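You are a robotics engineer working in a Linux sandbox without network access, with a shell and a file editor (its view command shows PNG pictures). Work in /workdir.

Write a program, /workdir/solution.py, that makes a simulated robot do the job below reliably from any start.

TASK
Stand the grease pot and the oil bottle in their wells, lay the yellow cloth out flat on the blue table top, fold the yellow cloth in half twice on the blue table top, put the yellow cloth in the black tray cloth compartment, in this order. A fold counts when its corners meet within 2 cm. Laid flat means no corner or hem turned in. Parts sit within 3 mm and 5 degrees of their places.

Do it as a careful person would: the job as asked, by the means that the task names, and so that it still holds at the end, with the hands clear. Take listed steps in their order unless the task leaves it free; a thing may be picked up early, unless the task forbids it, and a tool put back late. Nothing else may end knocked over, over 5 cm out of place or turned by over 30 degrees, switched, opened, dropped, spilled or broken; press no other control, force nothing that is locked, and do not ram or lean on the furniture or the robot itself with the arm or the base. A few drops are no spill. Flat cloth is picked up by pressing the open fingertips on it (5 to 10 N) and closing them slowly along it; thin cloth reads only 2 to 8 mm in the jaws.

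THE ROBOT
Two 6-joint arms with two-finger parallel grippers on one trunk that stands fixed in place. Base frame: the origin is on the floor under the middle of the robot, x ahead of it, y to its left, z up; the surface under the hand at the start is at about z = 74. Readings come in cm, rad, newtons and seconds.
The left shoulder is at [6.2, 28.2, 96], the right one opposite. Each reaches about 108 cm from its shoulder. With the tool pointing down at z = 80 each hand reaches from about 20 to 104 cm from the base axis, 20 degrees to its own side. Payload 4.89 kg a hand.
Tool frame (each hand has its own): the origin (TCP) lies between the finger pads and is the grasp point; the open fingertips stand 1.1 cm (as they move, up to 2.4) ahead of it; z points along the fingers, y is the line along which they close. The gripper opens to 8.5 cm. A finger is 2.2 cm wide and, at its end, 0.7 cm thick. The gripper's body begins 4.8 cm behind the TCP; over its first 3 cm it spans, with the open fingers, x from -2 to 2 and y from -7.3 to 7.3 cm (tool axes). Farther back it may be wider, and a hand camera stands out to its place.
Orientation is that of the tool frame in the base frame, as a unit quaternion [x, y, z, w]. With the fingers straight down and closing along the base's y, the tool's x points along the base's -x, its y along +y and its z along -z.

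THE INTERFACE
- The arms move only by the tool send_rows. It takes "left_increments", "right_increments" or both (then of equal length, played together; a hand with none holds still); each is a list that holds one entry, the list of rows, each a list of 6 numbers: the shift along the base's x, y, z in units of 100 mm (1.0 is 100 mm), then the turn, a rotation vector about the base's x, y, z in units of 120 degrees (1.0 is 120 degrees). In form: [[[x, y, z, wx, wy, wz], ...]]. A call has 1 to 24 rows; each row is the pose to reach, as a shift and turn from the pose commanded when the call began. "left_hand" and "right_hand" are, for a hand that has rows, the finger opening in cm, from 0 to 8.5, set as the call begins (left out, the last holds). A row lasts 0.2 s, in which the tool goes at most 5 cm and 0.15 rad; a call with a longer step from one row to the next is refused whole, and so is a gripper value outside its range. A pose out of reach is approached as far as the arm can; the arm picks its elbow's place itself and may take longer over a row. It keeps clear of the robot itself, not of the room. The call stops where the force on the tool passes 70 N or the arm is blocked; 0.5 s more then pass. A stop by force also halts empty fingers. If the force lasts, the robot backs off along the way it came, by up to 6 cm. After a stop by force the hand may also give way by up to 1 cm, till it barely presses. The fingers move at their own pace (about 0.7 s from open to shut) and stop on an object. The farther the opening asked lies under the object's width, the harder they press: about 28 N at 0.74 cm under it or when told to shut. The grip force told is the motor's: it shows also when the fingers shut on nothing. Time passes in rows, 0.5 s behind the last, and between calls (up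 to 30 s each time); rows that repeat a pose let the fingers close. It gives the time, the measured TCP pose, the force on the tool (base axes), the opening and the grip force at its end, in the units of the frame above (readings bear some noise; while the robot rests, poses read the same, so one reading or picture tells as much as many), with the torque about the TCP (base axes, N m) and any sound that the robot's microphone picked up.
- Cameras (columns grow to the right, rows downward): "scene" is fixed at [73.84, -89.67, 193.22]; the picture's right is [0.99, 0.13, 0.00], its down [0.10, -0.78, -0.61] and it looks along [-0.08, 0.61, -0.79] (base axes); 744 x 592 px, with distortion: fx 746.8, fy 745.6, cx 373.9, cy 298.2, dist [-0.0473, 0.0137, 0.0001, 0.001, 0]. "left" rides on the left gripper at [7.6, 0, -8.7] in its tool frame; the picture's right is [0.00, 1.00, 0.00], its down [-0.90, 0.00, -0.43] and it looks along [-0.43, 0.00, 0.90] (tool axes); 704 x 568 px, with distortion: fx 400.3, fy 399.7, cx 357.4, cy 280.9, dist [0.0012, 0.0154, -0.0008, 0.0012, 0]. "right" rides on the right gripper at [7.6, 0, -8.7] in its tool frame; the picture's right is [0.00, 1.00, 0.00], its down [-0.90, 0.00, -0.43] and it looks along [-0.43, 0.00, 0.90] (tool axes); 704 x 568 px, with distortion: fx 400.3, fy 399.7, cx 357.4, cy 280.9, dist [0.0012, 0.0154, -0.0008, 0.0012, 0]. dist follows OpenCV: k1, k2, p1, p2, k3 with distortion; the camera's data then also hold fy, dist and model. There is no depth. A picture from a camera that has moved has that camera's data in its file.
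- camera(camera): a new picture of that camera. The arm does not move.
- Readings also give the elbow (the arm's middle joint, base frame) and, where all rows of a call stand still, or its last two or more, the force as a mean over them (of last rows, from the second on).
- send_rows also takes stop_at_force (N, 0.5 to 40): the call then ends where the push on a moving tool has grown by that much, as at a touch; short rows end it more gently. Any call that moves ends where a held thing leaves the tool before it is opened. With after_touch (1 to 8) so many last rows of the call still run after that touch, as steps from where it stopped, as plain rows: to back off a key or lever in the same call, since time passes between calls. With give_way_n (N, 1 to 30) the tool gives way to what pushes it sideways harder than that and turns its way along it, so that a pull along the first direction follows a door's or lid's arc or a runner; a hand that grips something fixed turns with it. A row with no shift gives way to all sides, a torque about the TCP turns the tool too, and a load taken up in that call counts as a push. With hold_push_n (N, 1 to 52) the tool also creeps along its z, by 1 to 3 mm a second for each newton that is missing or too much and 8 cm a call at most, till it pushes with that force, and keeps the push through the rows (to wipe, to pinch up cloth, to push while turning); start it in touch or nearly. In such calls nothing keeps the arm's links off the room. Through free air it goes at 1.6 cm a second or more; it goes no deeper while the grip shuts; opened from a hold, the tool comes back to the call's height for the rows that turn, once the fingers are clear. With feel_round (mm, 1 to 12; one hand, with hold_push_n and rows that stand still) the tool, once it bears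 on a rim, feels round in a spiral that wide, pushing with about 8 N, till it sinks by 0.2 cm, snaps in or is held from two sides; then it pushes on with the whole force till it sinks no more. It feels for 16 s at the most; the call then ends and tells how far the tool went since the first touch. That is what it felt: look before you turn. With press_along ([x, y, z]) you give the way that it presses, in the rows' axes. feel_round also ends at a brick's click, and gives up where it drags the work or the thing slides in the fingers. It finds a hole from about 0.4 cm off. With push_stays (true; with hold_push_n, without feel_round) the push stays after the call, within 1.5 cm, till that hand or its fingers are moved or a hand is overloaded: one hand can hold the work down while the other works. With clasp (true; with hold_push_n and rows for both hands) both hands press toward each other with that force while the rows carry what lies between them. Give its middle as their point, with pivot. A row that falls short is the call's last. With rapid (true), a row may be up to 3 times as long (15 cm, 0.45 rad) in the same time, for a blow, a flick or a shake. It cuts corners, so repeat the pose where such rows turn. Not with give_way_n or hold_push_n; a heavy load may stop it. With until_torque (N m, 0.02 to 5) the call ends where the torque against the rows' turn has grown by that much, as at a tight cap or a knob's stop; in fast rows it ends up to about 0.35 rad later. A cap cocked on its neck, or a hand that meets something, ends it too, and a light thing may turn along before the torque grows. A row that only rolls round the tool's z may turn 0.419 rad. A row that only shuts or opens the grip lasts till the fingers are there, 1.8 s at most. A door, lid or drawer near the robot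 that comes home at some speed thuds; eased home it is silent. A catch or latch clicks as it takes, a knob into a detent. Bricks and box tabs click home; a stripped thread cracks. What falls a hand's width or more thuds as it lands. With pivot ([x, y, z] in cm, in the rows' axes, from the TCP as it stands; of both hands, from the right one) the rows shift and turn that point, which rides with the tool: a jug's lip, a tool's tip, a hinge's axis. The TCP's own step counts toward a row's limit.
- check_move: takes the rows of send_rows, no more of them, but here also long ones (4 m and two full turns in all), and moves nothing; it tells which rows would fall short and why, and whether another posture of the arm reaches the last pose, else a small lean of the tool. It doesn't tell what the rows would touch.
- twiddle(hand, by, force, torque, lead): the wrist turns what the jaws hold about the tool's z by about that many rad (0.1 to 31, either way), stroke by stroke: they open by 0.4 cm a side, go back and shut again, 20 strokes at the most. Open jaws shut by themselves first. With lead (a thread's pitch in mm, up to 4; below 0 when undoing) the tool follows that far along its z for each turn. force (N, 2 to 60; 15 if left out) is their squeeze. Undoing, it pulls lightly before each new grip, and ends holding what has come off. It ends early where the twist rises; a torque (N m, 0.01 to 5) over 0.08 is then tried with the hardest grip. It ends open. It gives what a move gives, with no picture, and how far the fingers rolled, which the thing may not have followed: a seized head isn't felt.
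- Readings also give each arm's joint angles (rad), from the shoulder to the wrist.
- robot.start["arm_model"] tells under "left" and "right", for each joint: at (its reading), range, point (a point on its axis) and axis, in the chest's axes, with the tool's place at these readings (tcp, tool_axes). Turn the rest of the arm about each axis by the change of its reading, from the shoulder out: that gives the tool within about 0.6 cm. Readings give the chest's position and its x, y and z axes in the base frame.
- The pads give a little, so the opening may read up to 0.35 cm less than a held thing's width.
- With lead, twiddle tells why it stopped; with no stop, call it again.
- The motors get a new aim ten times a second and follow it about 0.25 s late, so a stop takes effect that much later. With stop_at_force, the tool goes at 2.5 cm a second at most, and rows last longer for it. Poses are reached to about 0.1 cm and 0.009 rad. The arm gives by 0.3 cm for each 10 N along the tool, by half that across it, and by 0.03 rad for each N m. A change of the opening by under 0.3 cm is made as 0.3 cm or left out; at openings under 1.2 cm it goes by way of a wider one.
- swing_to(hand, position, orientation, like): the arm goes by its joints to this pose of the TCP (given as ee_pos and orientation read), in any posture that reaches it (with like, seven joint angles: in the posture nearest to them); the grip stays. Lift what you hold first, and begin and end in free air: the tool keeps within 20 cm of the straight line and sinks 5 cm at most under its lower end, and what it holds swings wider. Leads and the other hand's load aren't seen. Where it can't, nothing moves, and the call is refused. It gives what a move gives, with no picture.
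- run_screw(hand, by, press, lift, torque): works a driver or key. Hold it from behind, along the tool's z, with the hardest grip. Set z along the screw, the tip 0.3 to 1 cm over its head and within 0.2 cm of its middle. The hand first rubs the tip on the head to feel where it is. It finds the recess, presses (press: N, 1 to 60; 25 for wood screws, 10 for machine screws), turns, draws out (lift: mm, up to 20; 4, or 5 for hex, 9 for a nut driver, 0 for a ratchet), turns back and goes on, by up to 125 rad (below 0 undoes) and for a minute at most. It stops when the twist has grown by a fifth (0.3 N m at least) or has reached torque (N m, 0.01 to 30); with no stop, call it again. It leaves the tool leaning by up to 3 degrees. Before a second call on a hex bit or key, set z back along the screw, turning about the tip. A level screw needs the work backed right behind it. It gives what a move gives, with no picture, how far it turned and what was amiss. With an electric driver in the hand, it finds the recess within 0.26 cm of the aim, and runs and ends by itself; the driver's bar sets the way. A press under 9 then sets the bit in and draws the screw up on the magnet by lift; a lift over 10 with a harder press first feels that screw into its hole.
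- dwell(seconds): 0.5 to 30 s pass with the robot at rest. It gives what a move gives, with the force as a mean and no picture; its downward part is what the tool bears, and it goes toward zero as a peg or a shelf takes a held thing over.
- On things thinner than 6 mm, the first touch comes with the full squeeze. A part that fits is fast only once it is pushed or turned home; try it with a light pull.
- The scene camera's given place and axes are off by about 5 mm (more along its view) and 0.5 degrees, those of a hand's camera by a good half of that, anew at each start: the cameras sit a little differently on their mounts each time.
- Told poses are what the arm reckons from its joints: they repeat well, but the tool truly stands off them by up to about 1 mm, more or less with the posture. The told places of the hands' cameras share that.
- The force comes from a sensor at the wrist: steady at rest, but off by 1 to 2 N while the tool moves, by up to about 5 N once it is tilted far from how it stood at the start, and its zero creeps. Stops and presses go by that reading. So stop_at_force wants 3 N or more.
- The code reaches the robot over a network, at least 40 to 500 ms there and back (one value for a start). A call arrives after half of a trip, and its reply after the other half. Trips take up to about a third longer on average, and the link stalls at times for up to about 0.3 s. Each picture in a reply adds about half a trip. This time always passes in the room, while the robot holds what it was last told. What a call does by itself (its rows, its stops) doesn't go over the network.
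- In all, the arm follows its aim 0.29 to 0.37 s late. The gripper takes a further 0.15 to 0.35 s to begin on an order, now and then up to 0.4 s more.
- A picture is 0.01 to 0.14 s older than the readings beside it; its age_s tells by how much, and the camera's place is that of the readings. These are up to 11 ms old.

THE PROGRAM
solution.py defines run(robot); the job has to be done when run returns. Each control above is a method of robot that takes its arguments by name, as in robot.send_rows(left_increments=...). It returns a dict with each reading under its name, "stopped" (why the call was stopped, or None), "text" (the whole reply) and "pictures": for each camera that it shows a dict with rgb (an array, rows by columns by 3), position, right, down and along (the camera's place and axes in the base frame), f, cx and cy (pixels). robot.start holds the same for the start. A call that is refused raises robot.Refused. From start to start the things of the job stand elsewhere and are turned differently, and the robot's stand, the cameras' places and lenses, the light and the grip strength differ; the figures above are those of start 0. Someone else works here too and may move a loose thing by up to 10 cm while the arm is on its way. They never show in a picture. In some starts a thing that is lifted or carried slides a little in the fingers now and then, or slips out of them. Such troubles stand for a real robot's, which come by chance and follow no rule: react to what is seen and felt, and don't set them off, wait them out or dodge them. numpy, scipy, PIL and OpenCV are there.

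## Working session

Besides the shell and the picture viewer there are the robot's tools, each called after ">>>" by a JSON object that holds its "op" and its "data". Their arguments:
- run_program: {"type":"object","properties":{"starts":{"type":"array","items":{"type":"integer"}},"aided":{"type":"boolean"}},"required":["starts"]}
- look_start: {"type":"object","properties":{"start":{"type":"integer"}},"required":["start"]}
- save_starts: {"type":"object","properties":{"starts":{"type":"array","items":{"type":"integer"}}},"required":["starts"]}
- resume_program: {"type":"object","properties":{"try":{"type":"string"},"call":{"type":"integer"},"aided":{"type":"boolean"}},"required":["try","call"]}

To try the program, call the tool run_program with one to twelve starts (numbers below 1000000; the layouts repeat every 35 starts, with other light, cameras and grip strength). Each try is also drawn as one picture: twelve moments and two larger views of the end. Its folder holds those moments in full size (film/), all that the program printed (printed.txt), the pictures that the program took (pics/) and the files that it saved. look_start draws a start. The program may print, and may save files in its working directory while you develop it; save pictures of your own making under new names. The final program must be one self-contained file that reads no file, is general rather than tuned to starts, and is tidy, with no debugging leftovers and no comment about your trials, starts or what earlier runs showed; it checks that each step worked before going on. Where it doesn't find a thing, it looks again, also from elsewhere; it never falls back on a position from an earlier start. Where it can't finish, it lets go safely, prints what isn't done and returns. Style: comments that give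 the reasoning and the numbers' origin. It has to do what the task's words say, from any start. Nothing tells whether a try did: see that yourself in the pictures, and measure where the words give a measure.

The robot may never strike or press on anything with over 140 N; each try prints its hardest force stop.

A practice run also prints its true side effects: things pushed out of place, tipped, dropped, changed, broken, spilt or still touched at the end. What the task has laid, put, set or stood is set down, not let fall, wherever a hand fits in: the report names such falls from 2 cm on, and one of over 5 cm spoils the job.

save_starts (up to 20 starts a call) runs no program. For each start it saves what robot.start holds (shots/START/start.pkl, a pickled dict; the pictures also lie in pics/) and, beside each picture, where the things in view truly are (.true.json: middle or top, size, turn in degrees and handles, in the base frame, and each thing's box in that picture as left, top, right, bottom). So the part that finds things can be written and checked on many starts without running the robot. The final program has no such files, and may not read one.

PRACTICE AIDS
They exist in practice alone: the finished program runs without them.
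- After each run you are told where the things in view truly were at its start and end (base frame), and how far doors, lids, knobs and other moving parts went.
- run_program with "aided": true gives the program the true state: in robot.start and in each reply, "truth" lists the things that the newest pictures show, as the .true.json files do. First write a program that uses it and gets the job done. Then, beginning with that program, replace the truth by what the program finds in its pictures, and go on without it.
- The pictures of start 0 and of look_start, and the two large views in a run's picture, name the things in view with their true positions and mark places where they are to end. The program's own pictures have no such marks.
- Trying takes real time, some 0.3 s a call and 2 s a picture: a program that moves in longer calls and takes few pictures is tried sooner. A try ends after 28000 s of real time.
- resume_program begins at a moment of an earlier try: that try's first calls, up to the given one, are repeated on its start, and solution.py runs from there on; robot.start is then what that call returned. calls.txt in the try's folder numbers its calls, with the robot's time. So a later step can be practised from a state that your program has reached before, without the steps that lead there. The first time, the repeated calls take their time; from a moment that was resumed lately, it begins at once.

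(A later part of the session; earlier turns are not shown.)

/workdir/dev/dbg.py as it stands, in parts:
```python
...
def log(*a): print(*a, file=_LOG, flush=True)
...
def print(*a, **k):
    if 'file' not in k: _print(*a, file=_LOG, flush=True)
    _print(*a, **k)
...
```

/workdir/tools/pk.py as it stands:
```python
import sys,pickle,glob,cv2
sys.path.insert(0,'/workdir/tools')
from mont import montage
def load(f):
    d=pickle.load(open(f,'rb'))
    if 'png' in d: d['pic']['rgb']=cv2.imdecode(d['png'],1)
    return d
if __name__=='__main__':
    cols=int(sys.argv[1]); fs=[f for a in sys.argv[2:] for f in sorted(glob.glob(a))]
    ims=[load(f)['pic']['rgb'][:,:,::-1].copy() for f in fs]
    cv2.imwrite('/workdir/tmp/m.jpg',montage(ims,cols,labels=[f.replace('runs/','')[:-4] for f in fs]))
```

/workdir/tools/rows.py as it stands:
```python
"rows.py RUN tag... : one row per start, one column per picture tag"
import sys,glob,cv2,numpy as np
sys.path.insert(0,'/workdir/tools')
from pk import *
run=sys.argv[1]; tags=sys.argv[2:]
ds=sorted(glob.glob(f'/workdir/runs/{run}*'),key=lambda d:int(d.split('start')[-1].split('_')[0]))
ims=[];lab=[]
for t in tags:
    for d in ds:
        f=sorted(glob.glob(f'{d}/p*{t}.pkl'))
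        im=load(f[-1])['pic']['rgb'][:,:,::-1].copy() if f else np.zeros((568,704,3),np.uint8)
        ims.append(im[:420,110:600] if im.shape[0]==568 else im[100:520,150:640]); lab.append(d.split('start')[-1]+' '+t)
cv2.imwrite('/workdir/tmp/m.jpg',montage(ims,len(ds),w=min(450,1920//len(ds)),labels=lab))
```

```bash
cd /workdir; for s in 8 43 78 113 148 183 218 253; do echo == $s; grep -hE "^(LAID|PULL|STATE fold1|VAR2|GRAB|REGRIP|STACK)" runs/013_start$s/log.txt | cut -c1-220; done; python3 tools/rows.py 013 right_first0 right_smooth0 right_fold10 left_packet0_0 left_regrip0 left_packet1_0
```

```text
== 8
LAID 1.2 (0.98, [30.9, 31.1, 30.6, 31.6], [44.9, 42.9], [0.0, 1.1, 0.2, 0.0])
PULL 1 3 4 2.0 (0.93, [30.9, 30.6, 29.9, 30.4], [41.9, 44.3], [0.1, 1.0, 0.2, 0.0])
PULL 2 0 4 1.0 (0.96, [31.4, 31.1, 30.5, 31.0], [43.3, 44.3], [0.1, 1.0, 0.1, 0.0])
GRAB [(0.67, 6.1), (0.43, 7.4)]
STATE fold1 {'01': 31.3, '02': 31.9, '03': 0.8, '12': 1.5, '13': 30.6, '23': 31.2} [[63.0, -28.2, 75.5], [65.0, 3.0, 75.2], [63.9, 3.7, 74.5], [63.0, -27.5, 75.1]] 76.2
GRAB [(0.96, 39.0)]
VAR2 8 6 6.5
STACK 0 max3d 2.1 L1..L4 [[0.6, 1.0, 0.0], [-0.5, -0.6, 0.0], [-0.6, -0.3, 1.1], [0.3, -0.2, 1.5]]
REGRIP plain 4.0 12 0.48 24.4 [-6.   0.6 19.5]
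STACK 1 max3d 2.3 L1..L4 [[0.0, -0.2, 0.0], [0.2, -0.9, 0.1], [-0.4, 0.6, 1.3], [0.1, 0.6, 1.9]]
REGRIP steps 4.0 6 0.89 39.4 [1.8 1.1 7.8]
STACK 2 max3d 2.7 L1..L4 [[0.2, -0.3, 0.0], [0.5, -0.9, 1.5], [-0.8, 0.6, 1.9], [0.0, 0.7, 2.5]]
REGRIP leansteps 2.5 6 0.6 4.5 [ 1.3 -1.9  8.1]
STACK 3 max3d 10.4 L1..L4 [[-5.6, 2.2, 0.0], [1.9, 1.8, 0.0], [0.2, -1.3, 0.0], [3.6, -2.7, 0.4]]
== 43
LAID 2.2 (0.39, [18.3, 10.0, 29.1, 30.4], [8.3, 30.7], [0.1, 0.8, 1.9, 0.0])
PULL 1 3 4 2.0 (0.4, [18.2, 10.0, 29.0, 30.7], [8.3, 31.1], [0.1, 0.7, 1.8, 0.0])
PULL 2 0 4 1.0 (0.4, [18.2, 10.0, 29.0, 30.7], [8.3, 31.1], [0.1, 0.7, 1.8, 0.0])
GRAB [(0.0, 19.4), (0.0, 18.1)]
STATE fold1 {'01': 18.3, '02': 8.5, '03': 30.7, '12': 10.0, '13': 31.1, '23': 29.0} [[72.3, -42.7, 74.2], [73.6, -24.5, 74.8], [72.4, -34.4, 75.9], [43.5, -32.2, 74.1]] 78.0
GRAB [(0.0, 18.9)]
VAR2 8 12 6.5
STACK 0 max3d 31.1 L1..L4 [[8.2, 9.0, 0.7], [7.0, -0.9, 1.8], [-21.9, 1.2, 0.0], [6.9, -9.2, 0.1]]
REGRIP steps 2.5 12 0.33 5.5 [-2.8  0.3 12.4]
STACK 1 max3d 23.3 L1..L4 [[7.7, 9.8, 0.7], [2.5, 1.4, 1.8], [-10.7, -4.4, 0.0], [0.6, -6.7, 0.1]]
REGRIP leansteps 4.0 12 0.68 8.5 [-0.3  1.4 12.9]
STACK 2 max3d 18.2 L1..L4 [[9.1, 6.6, 0.7], [2.6, -1.0, 3.3], [-6.0, -3.5, 0.0], [-5.7, -2.1, 0.0]]
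REGRIP plain 2.5 6 0.85 16.8 [-0.4  0.7  5.8]
STACK 3 max3d 18.8 L1..L4 [[10.9, 7.2, 0.7], [-1.7, -3.0, 3.6], [-5.1, -2.6, 0.0], [-4.1, -1.6, 0.0]]
== 78
LAID 3.0 (0.39, [14.9, 8.5, 28.2, 30.3], [7.7, 34.2], [0.0, 0.6, 1.2, 0.0])
PULL 1 3 4 2.0 (0.39, [14.9, 8.5, 28.2, 30.3], [7.7, 34.2], [0.0, 0.6, 1.2, 0.0])
PULL 2 0 4 1.0 (0.39, [14.9, 8.5, 28.2, 30.3], [7.7, 34.2], [0.0, 0.6, 1.2, 0.0])
GRAB [(0.0, 30.8), (0.0, 28.1)]
STATE fold1 {'01': 14.9, '02': 7.8, '03': 30.3, '12': 8.5, '13': 34.2, '23': 28.3} [[71.8, -41.6, 74.1], [76.7, -27.5, 74.7], [71.1, -33.9, 75.3], [42.9, -32.4, 74.1]] 78.4
GRAB [(0.0, 30.4)]
VAR2 7 9 6.5
STACK 0 max3d 34.2 L1..L4 [[11.1, 6.4, 0.6], [5.5, -0.0, 1.2], [-22.7, 1.5, 0.0], [6.2, -7.8, 0.0]]
REGRIP leansteps 4.0 6 0.43 4.5 [ 2.  -0.5  4.7]
STACK 1 max3d 27.3 L1..L4 [[10.1, 7.3, 0.7], [2.1, 3.2, 1.3], [-13.9, -5.6, 0.0], [1.5, -5.0, 0.0]]
REGRIP plain 2.5 6 0.36 38.0 [-2.2  0.6  8.6]
STACK 2 max3d 20.7 L1..L4 [[12.0, 1.6, 0.7], [-0.6, 3.2, 0.2], [-8.1, -3.3, 0.0], [-3.2, -1.6, 0.0]]
REGRIP steps 2.5 12 0.17 37.8 [-2.2 -0.1 10.9]
STACK 3 max3d 20.7 L1..L4 [[11.9, 1.9, 0.7], [0.8, 3.2, 0.1], [-8.2, -3.1, 0.0], [-4.4, -1.9, 0.0]]
== 113
LAID 4.0 (0.5, [7.7, 7.7, 28.4, 29.0], [1.5, 35.7], [0.0, 1.2, 2.2, 0.0])
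PULL 1 3 4 2.0 (0.5, [7.7, 7.7, 28.4, 29.0], [1.5, 35.7], [0.0, 1.2, 2.2, 0.0])
PULL 2 0 4 1.0 (0.5, [7.7, 7.7, 28.4, 29.0], [1.5, 35.7], [0.0, 1.2, 2.2, 0.0])
GRAB [(0.0, 18.0), (0.0, 18.8)]
STATE fold1 {'01': 7.8, '02': 2.7, '03': 29.0, '12': 7.7, '13': 35.7, '23': 28.5} [[70.1, -34.2, 74.1], [76.9, -30.5, 75.3], [69.6, -32.8, 76.3], [41.2, -31.8, 74.1]] 78.1
GRAB [(0.0, 18.6)]
VAR2 8.5 18 6.5
STACK 0 max3d 35.7 L1..L4 [[12.5, 1.8, 1.2], [5.1, -0.5, 2.2], [-23.2, 0.5, 0.0], [5.6, -1.9, 0.0]]
REGRIP plain 4.0 6 0.37 22.4 [-0.1 -0.9  9. ]
STACK 1 max3d 24.8 L1..L4 [[13.1, -1.4, 0.8], [0.7, 2.1, 0.2], [-11.7, -2.5, 0.0], [-2.1, 2.0, 0.0]]
REGRIP steps 2.5 6 0.48 22.5 [-0.4 -0.5  5.6]
STACK 2 max3d 18.4 L1..L4 [[11.9, -1.9, 0.9], [-0.5, 1.7, 0.2], [-6.5, -2.5, 1.5], [-4.9, 2.9, 0.0]]
REGRIP leansteps 2.5 12 1.18 22.6 [-3.6  1.5 13.2]
STACK 3 max3d 14.1 L1..L4 [[8.3, -3.5, 0.9], [0.0, 3.6, 2.5], [-5.5, -2.2, 3.2], [-2.8, 2.1, 2.2]]
== 148
LAID 1.2 (0.98, [31.1, 31.1, 30.3, 30.8], [45.0, 42.1], [0.0, 1.1, 0.5, 0.0])
PULL 1 3 8 2.0 (0.93, [31.2, 30.9, 30.0, 29.9], [42.1, 44.1], [0.1, 0.9, 0.5, 0.0])
PULL 2 0 4 1.0 (0.97, [31.5, 31.4, 30.5, 30.5], [43.7, 43.9], [0.1, 0.9, 0.4, 0.0])
GRAB [(0.2, 23.5), (0.2, 23.9)]
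STATE fold1 {'01': 31.0, '02': 32.2, '03': 1.5, '12': 2.0, '13': 30.2, '23': 31.2} [[63.7, -27.9, 76.1], [65.1, 3.1, 75.1], [63.8, 4.2, 74.1], [63.0, -27.0, 75.1]] 76.1
GRAB [(6.28, 12.6)]
VAR2 8 12 6.5
STACK 0 max3d 29.1 L1..L4 [[1.3, 13.0, 0.8], [-0.3, 14.7, 0.0], [-0.8, -13.5, 0.9], [-0.1, -14.3, 2.0]]
REGRIP steps 4.0 12 1.0 22.8 [ 0.5  5.4 12.6]
STACK 1 max3d 20.8 L1..L4 [[-4.3, 12.2, 0.0], [3.9, 2.8, 0.0], [-0.5, -8.1, 1.2], [1.0, -6.8, 0.6]]
REGRIP leansteps 4.0 12 0.6 18.7 [ 0.5 -0.4 16. ]
STACK 2 max3d 21.4 L1..L4 [[-3.2, 12.6, 0.0], [3.8, 3.5, 0.1], [-1.1, -8.7, 1.2], [0.5, -7.5, 0.7]]
REGRIP plain 4.0 12 0.28 24.2 [-0.9 -3.6 15.9]
STACK 3 max3d 19.9 L1..L4 [[-2.7, 12.2, 0.0], [4.0, 1.1, 0.0], [-1.8, -7.6, 1.2], [0.3, -5.6, 0.2]]
== 183
LAID 2.2 (0.94, [31.1, 30.6, 26.6, 31.0], [43.4, 40.9], [0.0, 1.3, 0.9, 0.0])
PULL 1 3 8 2.0 (0.94, [31.0, 30.9, 28.9, 30.5], [42.0, 43.7], [0.1, 1.3, 0.0, 0.0])
PULL 2 0 4 1.0 (0.97, [31.3, 31.2, 30.1, 31.0], [44.0, 43.5], [0.1, 1.3, 0.0, 0.0])
GRAB [(0.19, 31.7), (0.49, 4.9)]
STATE fold1 {'01': 31.7, '02': 32.7, '03': 3.1, '12': 1.2, '13': 29.1, '23': 30.1} [[59.2, -29.2, 74.9], [63.4, 2.2, 75.2], [63.3, 3.2, 74.5], [60.5, -26.7, 76.2]] 76.2
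GRAB [(0.84, 30.4)]
VAR2 7 9 6.5
STACK 0 max3d 18.1 L1..L4 [[1.4, -0.5, 0.4], [-4.3, 9.8, 0.3], [-1.5, -8.0, 2.1], [4.4, -1.2, 0.1]]
REGRIP leansteps 4.0 12 0.24 31.7 [ 1.4  4.  13.3]
STACK 1 max3d 17.6 L1..L4 [[2.5, -1.5, 1.6], [-4.1, 10.0, 0.4], [-4.6, -7.5, 2.0], [6.3, -1.0, 0.1]]
REGRIP plain 2.5 12 0.0 25.0 [-1.1 -3.3 13.1]
STACK 2 max3d 17.8 L1..L4 [[2.4, -1.4, 1.2], [-4.4, 9.4, 0.3], [-4.9, -8.3, 2.0], [6.9, 0.3, 0.2]]
REGRIP steps 2.5 12 0.35 4.7 [ 0.7  2.  11.4]
STACK 3 max3d 17.7 L1..L4 [[4.8, -3.3, 0.4], [-3.6, 9.9, 0.1], [-2.5, -7.7, 2.1], [1.4, 1.0, 0.8]]
== 218
LAID 3.0 (0.45, [16.8, 5.7, 28.2, 30.7], [11.1, 27.8], [0.2, 0.8, 2.2, 0.0])
PULL 1 3 8 2.0 (0.45, [16.8, 5.5, 27.9, 30.7], [11.3, 27.8], [0.2, 0.8, 2.4, 0.0])
PULL 2 0 4 1.0 (0.45, [16.8, 5.5, 27.9, 30.7], [11.3, 27.8], [0.2, 0.8, 2.4, 0.0])
GRAB [(0.0, 35.3), (0.0, 35.1)]
STATE fold1 {'01': 16.8, '02': 11.5, '03': 30.7, '12': 5.7, '13': 27.8, '23': 28.0} [[70.7, -44.8, 74.3], [70.2, -28.0, 74.9], [70.6, -33.5, 76.5], [42.7, -32.1, 74.1]] 78.5
GRAB [(0.32, 43.8)]
VAR2 8.5 18 6.5
STACK 0 max3d 27.0 L1..L4 [[1.5, 2.3, 0.4], [5.5, -2.6, 0.3], [-10.6, 11.6, 0.0], [3.6, -11.4, 0.3]]
REGRIP plain 2.5 12 0.0 32.4 [-0.7 -1.6  1. ]
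STACK 1 max3d 27.0 L1..L4 [[1.5, 2.3, 0.4], [5.5, -2.6, 0.3], [-10.6, 11.6, 0.0], [3.6, -11.4, 0.3]]
REGRIP steps 4.0 6 0.64 16.9 [1.1 0.9 8. ]
STACK 2 max3d 24.6 L1..L4 [[5.3, 2.8, 0.0], [3.8, -2.8, 0.1], [-11.7, 10.0, 2.3], [2.5, -10.0, 0.3]]
REGRIP leansteps 4.0 6 0.0 35.2 [0.9 1.2 4.6]
STACK 3 max3d 24.6 L1..L4 [[5.3, 2.8, 0.0], [3.8, -2.8, 0.1], [-11.7, 10.0, 2.3], [2.5, -10.0, 0.3]]
== 253
LAID 4.0 (0.49, [8.5, 6.9, 28.4, 29.1], [3.7, 35.0], [0.0, 2.0, 1.7, 0.0])
PULL 1 3 8 2.0 (0.49, [8.5, 6.9, 28.4, 29.1], [3.7, 35.0], [0.0, 2.0, 1.7, 0.0])
PULL 2 0 4 1.0 (0.49, [8.5, 6.9, 28.4, 29.1], [3.7, 35.0], [0.0, 2.0, 1.7, 0.0])
GRAB [(0.0, 31.5), (0.0, 29.2)]
STATE fold1 {'01': 8.7, '02': 4.1, '03': 29.1, '12': 6.9, '13': 35.1, '23': 28.5} [[69.9, -37.0, 74.1], [76.2, -31.3, 76.1], [69.6, -33.3, 75.8], [41.2, -32.1, 74.1]] 77.5
GRAB [(0.0, 31.4)]
VAR2 8 6 6.5
STACK 0 max3d 35.1 L1..L4 [[12.0, 2.1, 2.0], [5.4, 0.1, 1.7], [-23.0, 1.3, 0.0], [5.7, -3.6, 0.0]]
REGRIP steps 4.0 12 0.59 19.3 [-1.7  2.2 12.8]
STACK 1 max3d 31.8 L1..L4 [[11.4, 2.8, 2.3], [4.4, 1.2, 1.5], [-20.0, -1.5, 0.0], [4.2, -2.4, 0.0]]
REGRIP leansteps 4.0 12 0.63 17.7 [-1.7  1.6 10. ]
STACK 2 max3d 30.0 L1..L4 [[12.6, 3.0, 1.9], [2.6, 2.2, 1.2], [-16.3, -4.8, -0.5], [1.1, -0.6, 0.0]]
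REGRIP plain 4.0 12 0.35 38.8 [ 0.8  0.5 14.3]
STACK 3 max3d 25.1 L1..L4 [[13.3, 1.0, 0.6], [0.7, 2.5, 1.2], [-11.1, -4.0, -2.7], [-3.0, 0.5, 0.0]]
```

View /workdir/tmp/m.jpg

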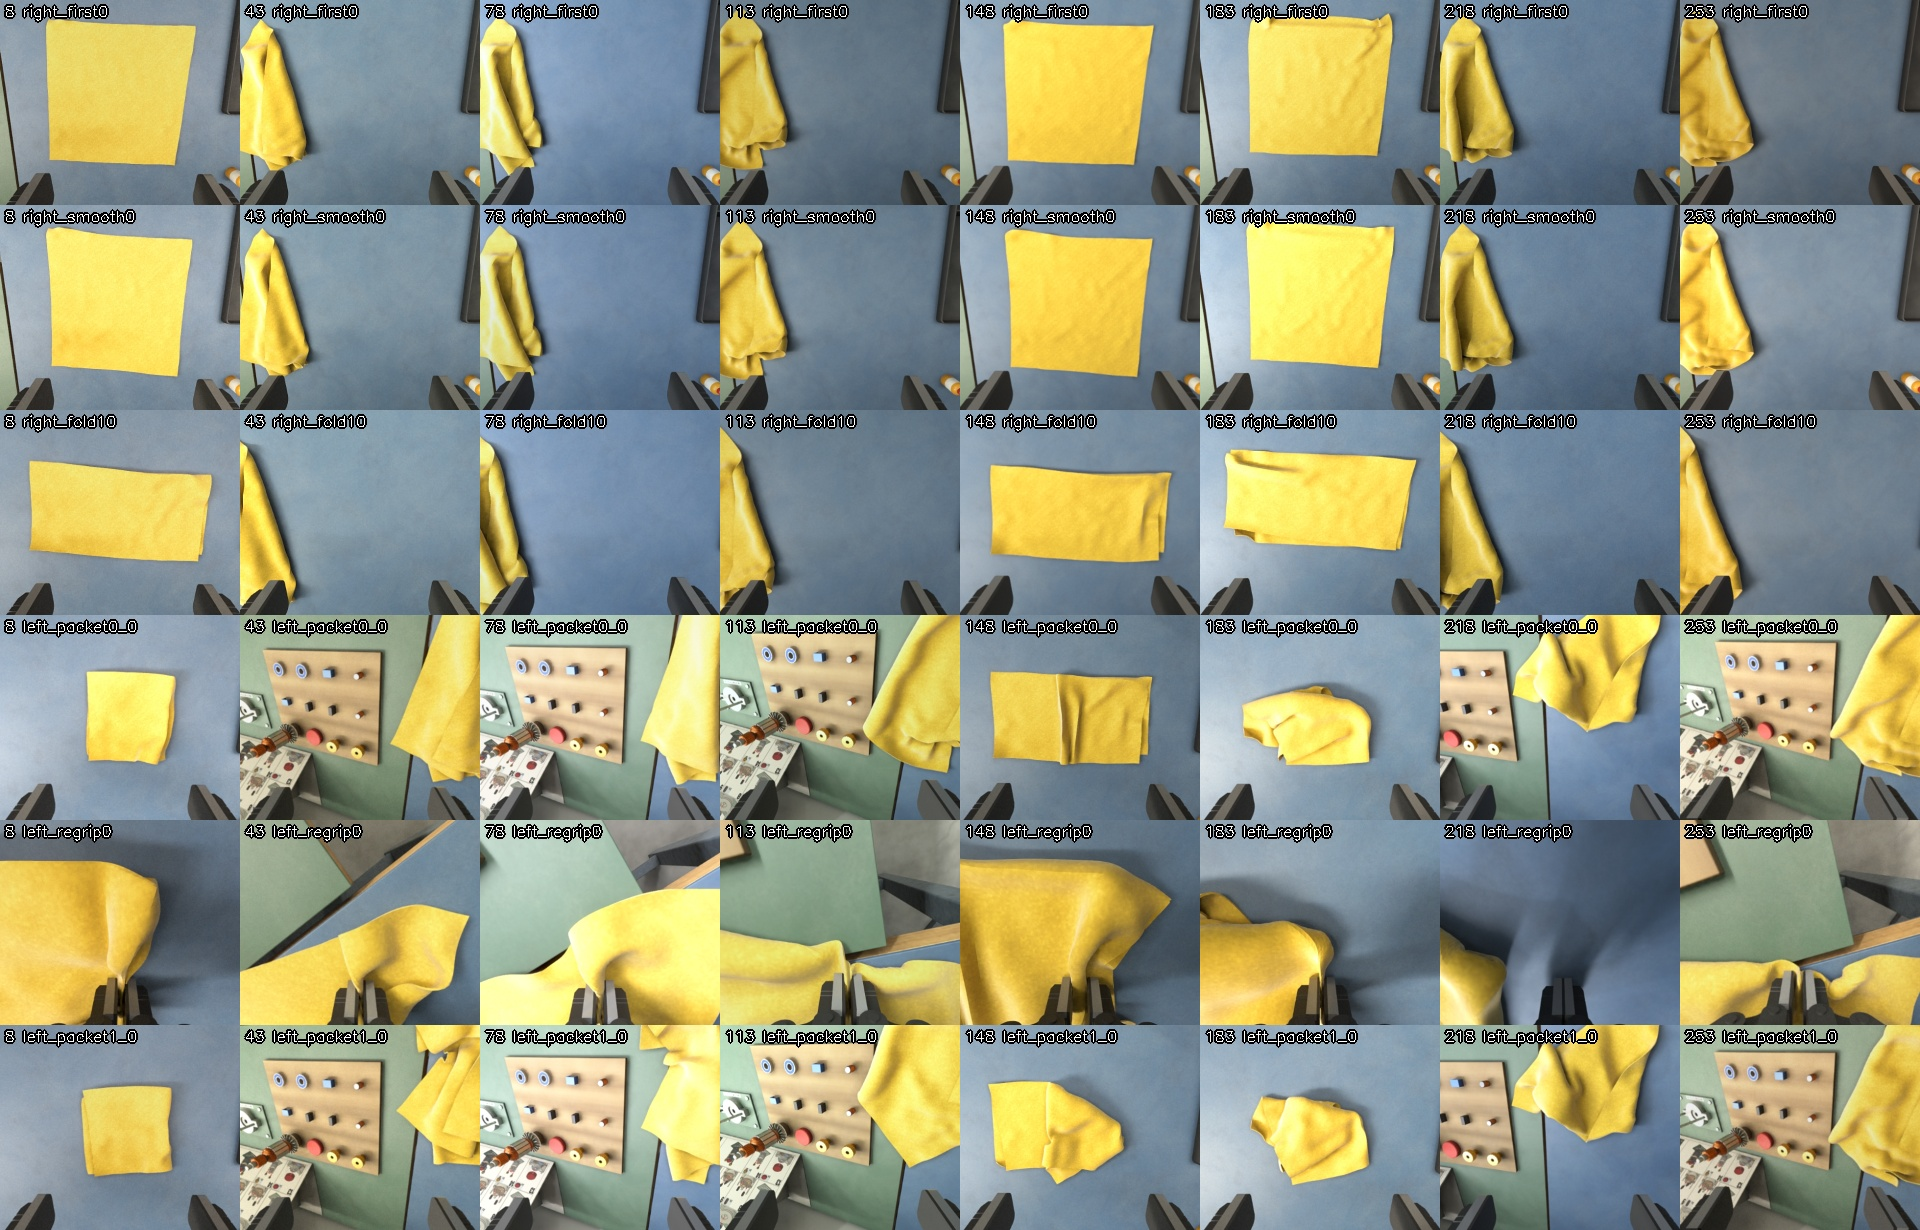

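```bash
cd /workdir; for s in 8 43 78 113 183; do grep -E "pinch |TAUT" runs/013_start$s/log.txt | cut -c1-200; done; echo; grep -B3 -A2 "70" runs/013_start8/log.txt | grep -B3 -A2 -i "force on\|stopp" | cut -c1-330; echo; grep -B4 "GRAB" runs/013_start148/log.txt | cut -c1-330
```

```text
  pinch 2 [(0.17, 42.8, np.float64(7.8)), (0.19, 42.2, np.float64(5.7))] 11.9
  TAUT 29.7 19.4 [0.17, 0.19]
  pinch 2 [(0.16, 1.7, np.float64(6.4)), (0.29, 5.9, np.float64(7.1))] 13.8
  TAUT 44.0 17.8 [0.08, 0.29]
  pinch 2 [(0.0, 30.9, np.float64(5.3)), (0.29, 7.2, np.float64(7.4))] 13.5
  TAUT 44.0 16.6 [0.0, 0.29]
  pinch 2 [(0.0, 18.8, np.float64(4.3)), (0.3, 2.8, np.float64(7.6))] 15.2
  TAUT 44.1 14.7 [0.0, 0.18]
  pinch 2 [(0.35, 7.6, np.float64(7.8)), (0.41, 2.8, np.float64(10.9))] 14.7
  TAUT 26.3 17.8 [0.32, 0.24]

   #2 PIC left hover ([[70.3, -15.7, 75.8], [66.1, -4.8, 74.1], [67.4, 5.9, 74.5], [52.6, -9.9, 74.1]], 0.25, 80.8)
   #3 PIC right hover ([[70.3, -15.7, 75.8], [66.1, -4.8, 74.1], [67.4, 5.9, 74.5], [52.6, -9.9, 74.1]], 0.25, 80.8)
   #4 [   10] t=7.5 n=3   l [67.15, 4.65, 75.03, -0.19, -0.0, -0.0] F[0.6, -0.4, -0.2] g3.05/0.1 | r [53.78, -9.54, 74.98, 1.85, 0.0, 0.0] F[-0.2, -0.1, 0.3] g3.0/0.0 
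   #5 [   14] t=9.0 n=5  {'stop_at_force': 4} l [67.15, 4.64, 74.08, -0.19, -0.0, -0.0] F[-0.3, 0.1, 1.1] g3.05/0.0 | r [53.83, -9.53, 74.04, 1.85, 0.0, 0.0] F[-0.4, -0.4, 1.7] g3.0/0.0 stopped in row 5 (left hand): the force on the tool changed by as much as was asked; the commanded pose now li
--
   #16 [   75] t=31.5 n=1 {'left': 0, 'right': 0}  l [45.93, 3.12, 76.99, 1.57, -0.0, 0.01] F[0.7, -0.1, -0.1] g0.0/35.0 | r [46.07, -25.75, 77.03, 1.57, -0.01, -0.0] F[0.3, -0.3, 0.1] g0.0/33.1 
   #17 [   80] t=33.9 n=8  {'stop_at_force': 4} l [45.92, 3.1, 74.12, 1.57, -0.0, 0.01] F[-0.6, 0.3, 2.4] g0.0/34.3 | r [46.08, -25.76, 74.12, 1.57, 0.0, 0.0] F[0.0, -0.4, 0.8] g0.0/33.1 stopped in row 8 (left hand): the force on the tool changed by as much as was asked; the commanded pose now li
   #18 [   84] t=35.0 n=2  {'hold_push_n': 8} l [45.94, 3.1, 74.09, 1.57, -0.0, 0.01] F[-6.6, 4.9, 21.4] g0.0/34.7 | r [45.93, -25.75, 74.19, 1.57, 0.0, 0.0] F[-2.6, -0.3, 1.4] g0.0/33.1 
   #19 [   85] t=35.6 n=2   l [45.94, 3.1, 74.14, 1.57, -0.0, 0.01] F[0.5, -0.7, 1.4] g0.0/34.2 | r [46.04, -25.74, 74.13, 1.57, 0.0, 0.0] F[-0.5, -0.6, 0.8] g0.0/33.2 stopped in row 1 (right hand): the force on the tool passed its limit at 70 N (the readings are from after the
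   #20 PIC right pressed ([[75.1, -29.4, 74.1], [75.9, 1.5, 75.2], [44.9, 3.8, 74.1], [43.5, -26.9, 74.1]], 0.98, 75.2)
PRESSED [[75.1, -29.4, 74.1], [75.9, 1.5, 75.2], [44.9, 3.8, 74.1], [43.5, -26.9, 74.1]]
--
PULL 1 3 4 2.0 (0.93, [30.9, 30.6, 29.9, 30.4], [41.9, 44.3], [0.1, 1.0, 0.2, 0.0])
   #31 [  119] t=57.9 n=13 {'left': 0, 'right': 0}  l [49.04, -0.62, 84.01, 0.73, -0.0, 0.0] F[0.6, -0.4, -0.7] g0.0/34.3 | r [71.01, -25.11, 84.03, 0.73, 0.0, 0.0] F[0.0, -0.2, -0.1] g0.0/34.2 
   #32 [  120] t=59.0 n=2   l [48.99, -0.64, 75.58, 0.73, -0.0, 0.0] F[0.6, -0.5, -0.6] g0.0/34.7 | r [70.88, -25.18, 75.52, 0.73, 0.0, 0.0] F[0.4, -0.2, -0.1] g0.0/34.5 
   #33 [  125] t=60.7 n=6  {'stop_at_force': 3} l [49.0, -0.63, 74.11, 0.73, 0.0, 0.0] F[0.2, -0.8, 1.3] g0.0/34.5 | r [70.89, -25.22, 74.09, 0.72, 0.0, 0.0] F[0.1, -0.4, 1.5] g0.0/35.0 stopped in row 6 (left hand): the force on the tool changed by as much as was asked; the commanded pose now li
   #34 [  128] t=61.9 n=2  {'hold_push_n': 4} l [49.01, -0.63, 74.09, 0.73, 0.0, -0.0] F[-0.3, -0.1, 6.4] g0.0/34.3 | r [70.9, -25.22, 74.07, 0.72, 0.0, 0.0] F[-1.1, -0.5, 6.1] g0.0/34.1 
   #35 [  133] t=63.2 n=3  {'hold_push_n': 4} l [48.43, 0.02, 74.1, 0.73, 0.01, -0.0] F[2.0, -2.2, 4.0] g0.0/33.9 | r [71.5, -25.76, 74.07, 0.72, 0.0, 0.0] F[-1.8, 1.6, 5.6] g0.0/34.5 
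--
--
   #67 [  284] t=133.2 n=5 {'left': 5.0}  l [57.68, -1.75, 82.45, -0.04, -0.0, -0.0] F[0.4, -0.2, -0.1] g4.99/0.0 
   #68 [  285] t=134.3 n=2   l [57.71, -1.76, 76.89, -0.05, 0.0, 0.01] F[0.6, -0.5, 0.4] g4.99/0.1 
   #69 [  290] t=136.6 n=9  {'stop_at_force': 4} l [57.76, -1.75, 74.01, -0.05, -0.0, -0.01] F[0.3, 0.0, 2.4] g4.99/0.2 stopped in row 9 (left hand): the force on the tool changed by as much as was asked; the commanded pose now li
   #70 [  293] t=137.8 n=2  {'hold_push_n': 12} l [57.75, -1.88, 73.87, -0.05, 0.0, -0.01] F[0.6, -1.5, 9.8] g5.09/2.8 
   #71 [  305] t=140.2 n=1 {'left': 0}  l [57.68, -1.87, 74.25, -0.05, -0.0, -0.01] F[-6.0, 0.6, 19.5] g0.48/24.4 
--
STACK 2 max3d 2.7 L1..L4 [[0.2, -0.3, 0.0], [0.5, -0.9, 1.5], [-0.8, 0.6, 1.9], [0.0, 0.7, 2.5]]
   #99 [  465] t=188.4 n=5 {'left': 3.5}  l [57.85, -0.97, 82.43, -0.05, -0.0, -0.08] F[0.5, -0.3, -0.9] g3.48/0.0 
   #100 [  466] t=189.5 n=2   l [57.68, -1.05, 76.92, -0.05, -0.01, -0.08] F[0.1, -0.5, -0.1] g3.48/0.1 
   #101 [  470] t=191.8 n=9  {'stop_at_force': 4} l [57.72, -1.05, 74.09, -0.05, -0.01, -0.08] F[1.0, 0.0, 0.8] g3.48/0.3 stopped in row 9 (left hand): the force on the tool changed by as much as was asked; the commanded pose now li
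   #102 [  472] t=192.9 n=2  {'hold_push_n': 6} l [57.72, -1.06, 74.07, -0.05, -0.0, -0.08] F[-1.1, 0.7, 8.1] g3.48/0.6 
   #103 [  475] t=194.1 n=2 {'left': 2.8} {'hold_push_n': 6} l [57.77, -1.27, 74.09, -0.04, 0.0, -0.08] F[0.8, 4.3, 7.7] g2.83/1.0 

   #42 [  131] t=71.1 n=2   l [61.19, -1.07, 75.48, -1.63, 0.0, -0.0] F[-0.2, 0.1, 0.0] g3.48/0.0 | r [59.8, -23.91, 75.46, 1.52, 0.0, -0.0] F[-0.1, -0.3, 0.4] g3.55/0.1 
   #43 [  134] t=72.7 n=5  {'stop_at_force': 4} l [61.23, -0.99, 73.92, -1.63, 0.0, -0.0] F[0.0, 0.0, 1.4] g3.52/0.3 | r [59.91, -24.0, 73.99, 1.52, 0.0, -0.0] F[0.3, -0.8, 1.7] g3.55/0.5 stopped in row 5 (right hand): the force on the tool changed by as much as was asked; the commanded pose now l
   #44 [  137] t=73.8 n=2  {'hold_push_n': 6} l [61.23, -0.99, 73.9, -1.63, 0.0, -0.0] F[-0.7, 0.7, 6.9] g3.52/0.8 | r [59.9, -23.99, 73.97, 1.52, 0.0, -0.0] F[-0.3, -0.8, 4.7] g3.55/0.2 
   #45 [  140] t=75.3 n=1 {'left': 0, 'right': 0}  l [61.23, -1.0, 74.01, -1.63, -0.0, 0.0] F[-1.0, 0.4, 8.2] g0.2/23.5 | r [59.92, -23.98, 74.11, 1.52, 0.0, -0.0] F[-0.5, 0.1, 8.1] g0.2/23.9 
GRAB [(0.2, 23.5), (0.2, 23.9)]
--
   #56 [  189] t=100.9 n=2   l [57.42, -11.71, 75.53, -0.04, 0.0, -0.0] F[-0.3, -0.1, 0.7] g8.0/0.1 
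   #57 [  191] t=102.8 n=6  {'stop_at_force': 4} l [57.42, -11.65, 73.02, -0.04, 0.0, -0.0] F[-0.4, -0.5, -0.1] g8.0/0.2 
   #58 [  194] t=104.0 n=2  {'hold_push_n': 12} l [57.44, -11.72, 72.79, -0.04, 0.0, 0.0] F[-3.9, 1.6, 14.2] g8.32/6.5 
   #59 [  198] t=105.3 n=1 {'left': 0}  l [57.65, -11.76, 73.44, -0.04, 0.01, -0.0] F[-1.5, 1.2, 25.8] g6.28/12.6 
GRAB [(6.28, 12.6)]
```

```bash
cd /workdir; sed -n 1,16p runs/013_start43/log.txt | cut -c1-330; python3 tools/rows.py 013 left_hover right_hover scene_taut
```

```text
   #1 [    2] t=3.9 n=15 {'left': 3.0, 'right': 3.0}  l [66.94, 3.67, 86.03, -0.19, 0.0, -0.0] F[-0.4, -0.1, 0.1] g3.0/0.0 | r [54.75, -9.24, 86.01, 1.85, -0.0, 0.0] F[0.5, -0.4, 0.6] g3.04/0.1 
   #2 PIC left hover ([[70.3, -15.7, 75.8], [66.1, -4.8, 74.1], [67.4, 5.9, 74.5], [52.6, -9.9, 74.1]], 0.25, 80.8)
   #3 PIC right hover ([[70.3, -15.7, 75.8], [66.1, -4.8, 74.1], [67.4, 5.9, 74.5], [52.6, -9.9, 74.1]], 0.25, 80.8)
   #4 [    6] t=5.5 n=3   l [66.98, 3.83, 74.98, -0.2, -0.0, 0.01] F[-0.2, -0.2, 0.1] g3.0/0.1 | r [54.73, -9.4, 75.0, 1.85, 0.0, -0.0] F[-0.5, 0.2, -0.2] g3.04/0.1 
   #5 [   10] t=7.0 n=5  {'stop_at_force': 4} l [67.03, 3.81, 74.12, -0.2, -0.0, 0.0] F[-0.3, -0.2, 2.2] g3.0/0.9 | r [54.64, -9.29, 74.07, 1.85, 0.0, -0.0] F[-0.2, 0.3, 2.0] g3.04/0.2 stopped in row 5 (left hand): the force on the tool changed by as much as was asked; the commanded pose now li
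   #6 [   13] t=8.1 n=2  {'hold_push_n': 6} l [67.03, 3.8, 74.1, -0.2, 0.0, 0.0] F[-0.6, 0.1, 4.0] g3.0/0.5 | r [54.65, -9.29, 74.06, 1.85, 0.0, -0.0] F[-0.6, 0.0, 5.0] g3.04/0.7 
   #7 [   25] t=13.8 n=1 {'left': 0, 'right': 0}  l [66.96, 3.72, 74.14, -0.2, 0.0, -0.01] F[-1.3, -1.1, 6.4] g0.16/1.7 | r [54.78, -9.25, 74.09, 1.85, 0.0, -0.0] F[-0.6, 0.0, 7.1] g0.29/5.9 
  pinch 2 [(0.16, 1.7, np.float64(6.4)), (0.29, 5.9, np.float64(7.1))] 13.8
   #8 [   37] t=18.5 n=20   l [76.02, -3.36, 109.79, 1.57, 0.13, -0.09] F[-0.2, -0.2, -0.6] g0.08/0.1 | r [75.89, -19.26, 109.76, 1.57, -0.0, 0.0] F[0.2, 0.6, 0.0] g0.29/5.7 
   #9 [   45] t=22.3 n=15  {'stop_at_force': 4} l [76.01, 3.9, 109.86, 1.57, 0.06, -0.04] F[-0.2, -0.5, -0.3] g0.08/0.1 | r [75.9, -26.52, 109.84, 1.57, -0.0, 0.0] F[0.2, 0.3, -0.3] g0.29/5.9 
   #10 [   52] t=25.8 n=14  {'stop_at_force': 4} l [76.03, 10.71, 109.95, 1.57, 0.0, -0.01] F[-0.4, -0.7, -0.1] g0.08/0.2 | r [76.05, -33.27, 109.97, 1.57, 0.01, -0.0] F[0.2, 0.6, -0.6] g0.29/6.0 
  TAUT 44.0 17.8 [0.08, 0.29]
   #11 PIC scene taut ([[71.3, -39.7, 82.9], [74.9, -24.0, 74.7], [80.8, -32.8, 83.1], [75.4, -33.1, 109.3]], 0.12, 110.9)
   #12 [   57] t=27.7 n=5   l [83.92, 10.29, 107.04, 1.57, 0.12, 0.0] F[0.0, -0.1, 0.2] g0.08/0.1 | r [84.01, -32.87, 107.1, 1.57, 0.0, 0.01] F[0.4, 0.4, -0.8] g0.29/6.5 
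   #13 [   73] t=33.2 n=24   l [46.29, 9.73, 74.27, 1.57, 0.0, 0.0] F[-0.2, -0.4, -0.6] g0.08/0.0 | r [46.26, -32.3, 74.2, 1.57, -0.0, -0.0] F[0.5, 0.4, 0.6] g0.29/5.9 
   #14 [   75] t=34.3 n=2  {'hold_push_n': 3} l [46.32, 9.71, 74.04, 1.57, 0.0, 0.0] F[-0.2, -0.4, -0.3] g0.08/0.0 | r [46.29, -32.31, 74.13, 1.57, -0.0, -0.0] F[0.2, 0.3, 3.0] g0.29/6.0 
```

View /workdir/tmp/m.jpg

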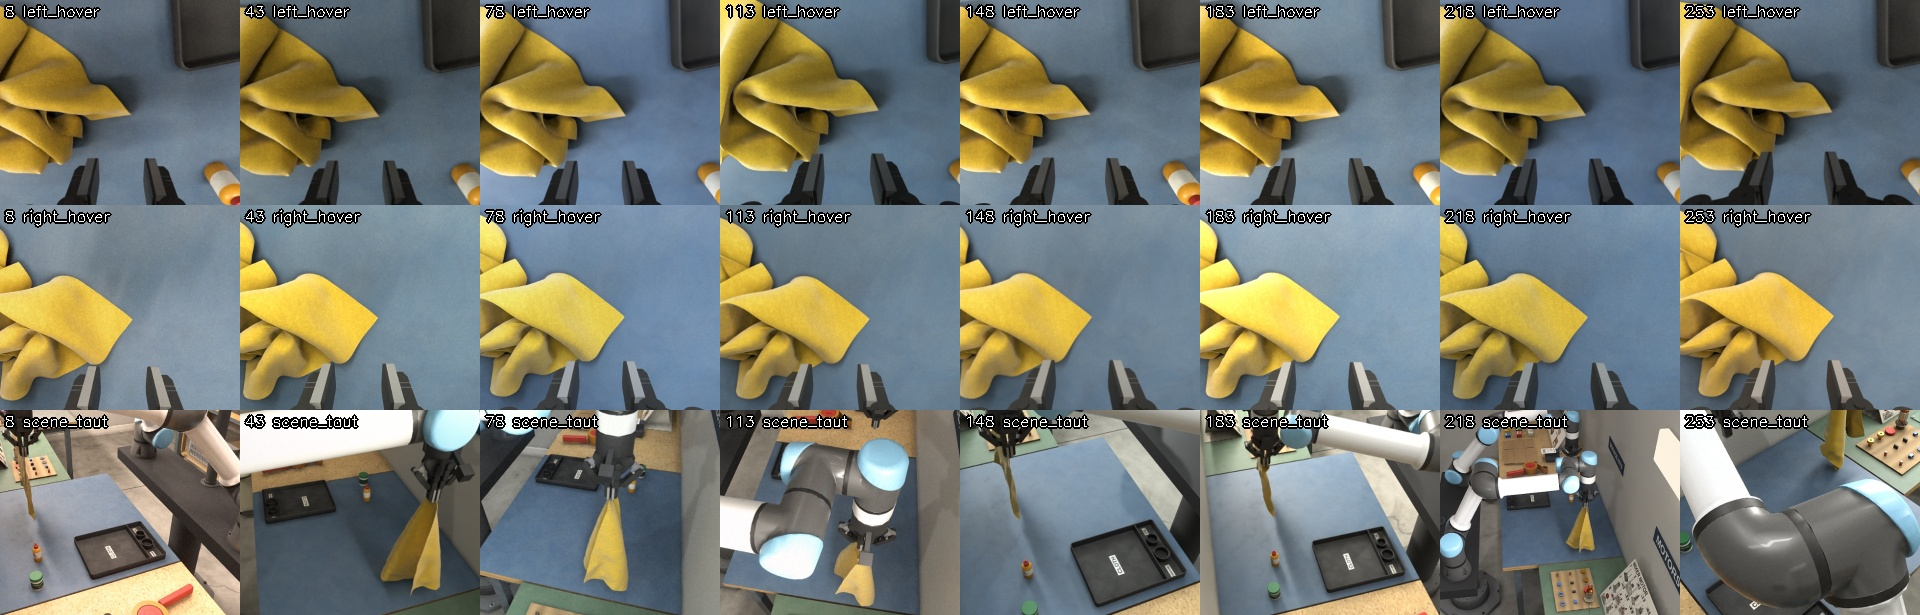

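```bash
cd /workdir; python3 - <<'E'
import glob,re,collections
rows=[]
for f in sorted(glob.glob('runs/0*/log.txt')):
    L=[l for l in open(f) if l.startswith('   #') and ' t=' in l]
    prev=None
    for i,l in enumerate(L):
        t=float(re.search(r't=([\d.]+)',l).group(1))
        if re.search(r"\{'(left|right)': 0[,}]",l) and prev:
            m=re.findall(r'([lr]) \[([^\]]*)\] F\[([^\]]*)\] g([-\d.]+)/([-\d.]+)',l)
            pm=re.findall(r'([lr]) \[([^\]]*)\] F\[([^\]]*)\] g([-\d.]+)/([-\d.]+)',prev[1])
            for a in m:
                p=[q for q in pm if q[0]==a[0]]
                z=float(a[1].split(',')[2])
                if z<74.8 and p:
                    rows.append((f[5:8],'hold' if 'hold_push' in l else 'plain',len(m),float(p[0][3]),float(p[0][2].split(',')[2]),round(t-prev[0],1),float(a[3]),float(a[4])))
        prev=(t,l)
import numpy as np
for mode in('hold','plain'):
    R=[r for r in rows if r[1]==mode and r[6]>0.05]
    print(mode,len(R))
    for lo,hi in((0,2),(2,3),(3,5),(5,20)):
        S=[r for r in R if lo<=r[5]<hi]
        if S: print('  dt',lo,hi,len(S),'force',np.percentile([r[7] for r in S],[0,25,50,75,100]).round(1),'gap',np.percentile([r[6] for r in S],[0,25,50,75,100]).round(2))
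E
grep -h "TEXT" runs/013*/log.txt | sort | uniq -c | sort -rn | head -20 | cut -c1-400
```

```text
hold 27
  dt 0 2 2 force [23.9 24.2 24.4 24.6 24.9] gap [0.2  0.21 0.22 0.24 0.25]
  dt 2 3 8 force [23.8 25.  25.6 33.4 42.8] gap [0.17 0.2  0.2  0.23 0.24]
  dt 3 5 4 force [42.1 42.4 42.6 42.8 43. ] gap [0.12 0.16 0.17 0.18 0.19]
  dt 5 20 13 force [ 3.2  4.   6.4 30.7 44.2] gap [0.07 0.19 0.23 0.28 0.37]
plain 301
  dt 0 2 171 force [12.6 23.9 32.3 42.2 44.5] gap [0.08 0.17 0.19 0.24 6.28]
  dt 2 3 41 force [ 7.2 23.8 31.9 39.2 44.2] gap [0.07 0.19 0.25 0.6  1.  ]
  dt 3 5 13 force [ 4.2 19.4 38.7 42.4 44.2] gap [0.19 0.24 0.33 0.63 1.  ]
  dt 5 20 76 force [ 0.1  4.4  6.1 12.  43.2] gap [0.08 0.23 0.32 0.42 0.76]
     10       TEXT: left hand out of reach, approached as far as the arm can: row 1 (row 1: joint 3 at its end (1 is at the shoulder); short by 1.3 cm and 0.0 rad)
      6       TEXT: left hand out of reach, approached as far as the arm can: row 1 (row 1: joint 3 at its end (1 is at the shoulder); short by 1.8 cm and 0.0 rad)
      6       TEXT: left hand out of reach, approached as far as the arm can: row 1 (row 1: joint 3 at its end (1 is at the shoulder); short by 1.4 cm and 0.0 rad)
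      5       TEXT: left hand out of reach, approached as far as the arm can: row 3 (row 3: joint 3 at its end (1 is at the shoulder); short by 0.6 cm and 0.0 rad)
      5       TEXT: left hand out of reach, approached as far as the arm can: row 1 (row 1: joint 3 at its end (1 is at the shoulder); short by 1.7 cm and 0.0 rad)
      4       TEXT: left hand out of reach, approached as far as the arm can: row 1 (row 1: joint 3 at its end (1 is at the shoulder); short by 1.0 cm and 0.0 rad)
      3       TEXT: right hand out of reach, approached as far as the arm can: row 1 (row 1: the arm would meet the other arm; short by 1.0 cm and 0.0 rad)
      3       TEXT: left hand out of reach, approached as far as the arm can: row 3 (row 3: joint 3 at its end (1 is at the shoulder); short by 3.4 cm and 0.0 rad)
      3       TEXT: left hand out of reach, approached as far as the arm can: row 1 (row 1: joint 3 at its end (1 is at the shoulder); short by 3.4 cm and 0.0 rad)
      2       TEXT: right hand out of reach, approached as far as the arm can: row 1 (row 1: the arm would meet the other arm; short by 1.8 cm and 0.0 rad)
      2       TEXT: right hand out of reach, approached as far as the arm can: row 1 (row 1: the arm would meet the other arm; short by 1.3 cm and 0.0 rad)
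      2       TEXT: left hand out of reach, approached as far as the arm can: row 6 (row 6: joint 3 at its end (1 is at the shoulder); short by 0.7 cm and 0.0 rad)
      2       TEXT: left hand out of reach, approached as far as the arm can: row 3 (row 3: the arm would meet the other arm; short by 0.4 cm and 0.0 rad)
      2       TEXT: left hand out of reach, approached as far as the arm can: row 3 (row 3: joint 3 at its end (1 is at the shoulder); short by 1.4 cm and 0.0 rad)
      2       TEXT: left hand out of reach, approached as far as the arm can: row 3 (row 3: joint 3 at its end (1 is at the shoulder); short by 0.5 cm and 0.035 rad)
      2       TEXT: left hand out of reach, approached as far as the arm can: row 2 (row 2: joint 3 at its end (1 is at the shoulder); short by 0.7 cm and 0.0 rad)
      2       TEXT: left hand out of reach, approached as far as the arm can: row 2 (row 2: joint 3 at its end (1 is at the shoulder); short by 0.4 cm and 0.017 rad)
      2       TEXT: left hand out of reach, approached as far as the arm can: row 2 (row 2: joint 3 at its end (1 is at the shoulder); short by 0.1 cm and 0.0 rad)
      2       TEXT: left hand out of reach, approached as far as the arm can: row 18 (row 18: joint 3 at its end (1 is at the shoulder); short by 3.4 cm and 0.07 rad)
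      2       TEXT: left hand out of reach, approached as far as the arm can: row 18 (row 18: joint 3 at its end (1 is at the shoulder); short by 1.2 cm and 0.017 rad)
```

```bash
cd /workdir; cat dev/e8.py | tail -22; grep -B2 "passed its limit" runs/013_start218/log.txt | cut -c1-300; python3 tools/rows.py 012 left_end0 left_end 2>&1 | tail -1; ls runs/012_start8
```

```text
    state(b, 'right', 'fold1', (57, W))
    # fold 2
    c = own()[:, :2]; A = (c[N[0]] + c[F[0]]) / 2; B = (c[N[1]] + c[F[1]]) / 2
    d = unit(A - B); f = left_of(d)
    gap, push, off = [(4, 6, 7), (6, 6, 7), (8, 6, 7), (6, 12, 7), (4, 12, 7), (6, 6, 5), (5, 9, 5.5), (8, 12, 6)][v]
    b.move({'right': PARK['right']})
    G = {'left': pose((A + B) / 2 + off * f, Z, closing(d, 0))}
    grab(b, G, gap, push); log('VAR2', gap, push, off); state(b, 'left', 'pinched2')
    L = 15.7 - gap / 2; lean = [0.7, 0][v % 2]
    drape(b, {'left': G['left'][:2] + 10 * d}, d, L, lean, 1.8 if lean else 1.0, tag='2')
    R = b.at('left'); state(b, 'left', 'held2')
    if lean: put(b, {'left': d}, 1.8)
    else: b.set_jaws({'left': 2.0}); b.move({'left': raised(R, 8)})
    state(b, 'left', 'fold2', R[:2] - 6 * d)
    # into the tray
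    comp = table() + [-12.8, 23.5]; g2 = 5
    grab(b, {'left': pose(R[:2] + (gap / 2 - 1.8) * d, Z, R[3])}, g2); state(b, 'left', 'pinched3')
    drape(b, {'left': comp + (6.0) * d}, d, 13.5, 0.6, 2.0, floor=Z + 0.4, run=4, tag='3', over=5)
    state(b, 'left', 'held3')
    put(b, {'left': d * 0.7}, 2.0, 2.0)
    state(b, 'left', 'end', comp)
    print(v, corner_gaps())
   #30 [  144] t=63.7 n=6  {'stop_at_force': 3} l [65.74, -28.66, 74.17, -1.43, -0.0, -0.0] F[-0.3, -0.6, 1.3] g0.0/34.9 | r [47.18, -31.42, 74.09, 1.72, -0.0, -0.0] F[0.5, -0.6, 0.3] g0.0/33.8 stopped in row 6 (left hand): the force on the tool changed by as much as was asked; the commanded pose no
   #31 [  147] t=64.8 n=2  {'hold_push_n': 8} l [65.73, -28.66, 74.14, -1.43, 0.0, 0.0] F[-1.0, -0.1, 6.8] g0.0/35.4 | r [47.15, -31.4, 74.19, 1.72, -0.0, -0.0] F[1.9, -0.3, 2.9] g0.0/33.6 
   #32 [  150] t=65.6 n=6  {'hold_push_n': 8} l [65.75, -28.64, 74.16, -1.43, 0.0, 0.0] F[-0.7, -1.3, 1.6] g0.0/35.2 | r [47.26, -31.39, 74.16, 1.72, -0.0, -0.0] F[1.3, -0.6, 1.1] g0.0/34.1 stopped in row 2 (right hand): the force on the tool passed its limit at 70 N (the readings are from after the
--
   #73 [  252] t=140.2 n=9  {'stop_at_force': 4} l [70.18, -23.44, 73.88, -1.06, 0.0, 0.0] F[0.5, -1.2, 0.4] g3.55/0.3 stopped in row 9 (left hand): the force on the tool changed by as much as was asked; the commanded pose now li
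   #74 [  253] t=141.4 n=2  {'hold_push_n': 12} l [70.19, -23.43, 73.86, -1.06, 0.0, 0.0] F[-2.8, 2.0, 14.9] g3.6/1.4 
   #75 [  255] t=143.2 n=1 {'left': 0}  l [70.06, -23.43, 73.95, -1.06, 0.0, 0.0] F[-0.7, -1.6, 1.0] g0.0/32.4 stopped in row 1 (left hand): the force on the tool passed its limit at 70 N (the readings are from after the 
calls.txt
film
film.png
log.txt
p002_left_hover.pkl
p003_right_hover.pkl
p010_scene_taut.pkl
p015_right_released.pkl
p020_right_pressed.pkl
p023_right_first0.pkl
p029_left_pinched1.pkl
p031_scene_hang1.pkl
p038_right_fold10.pkl
p045_left_pinched2.pkl
p047_scene_hang2.pkl
p051_left_held2.pkl
p055_left_fold20.pkl
p061_left_pinched3.pkl
p063_scene_hang3.pkl
p067_left_held3.pkl
p071_left_end0.pkl
pics
printed.txt
solution.py
```

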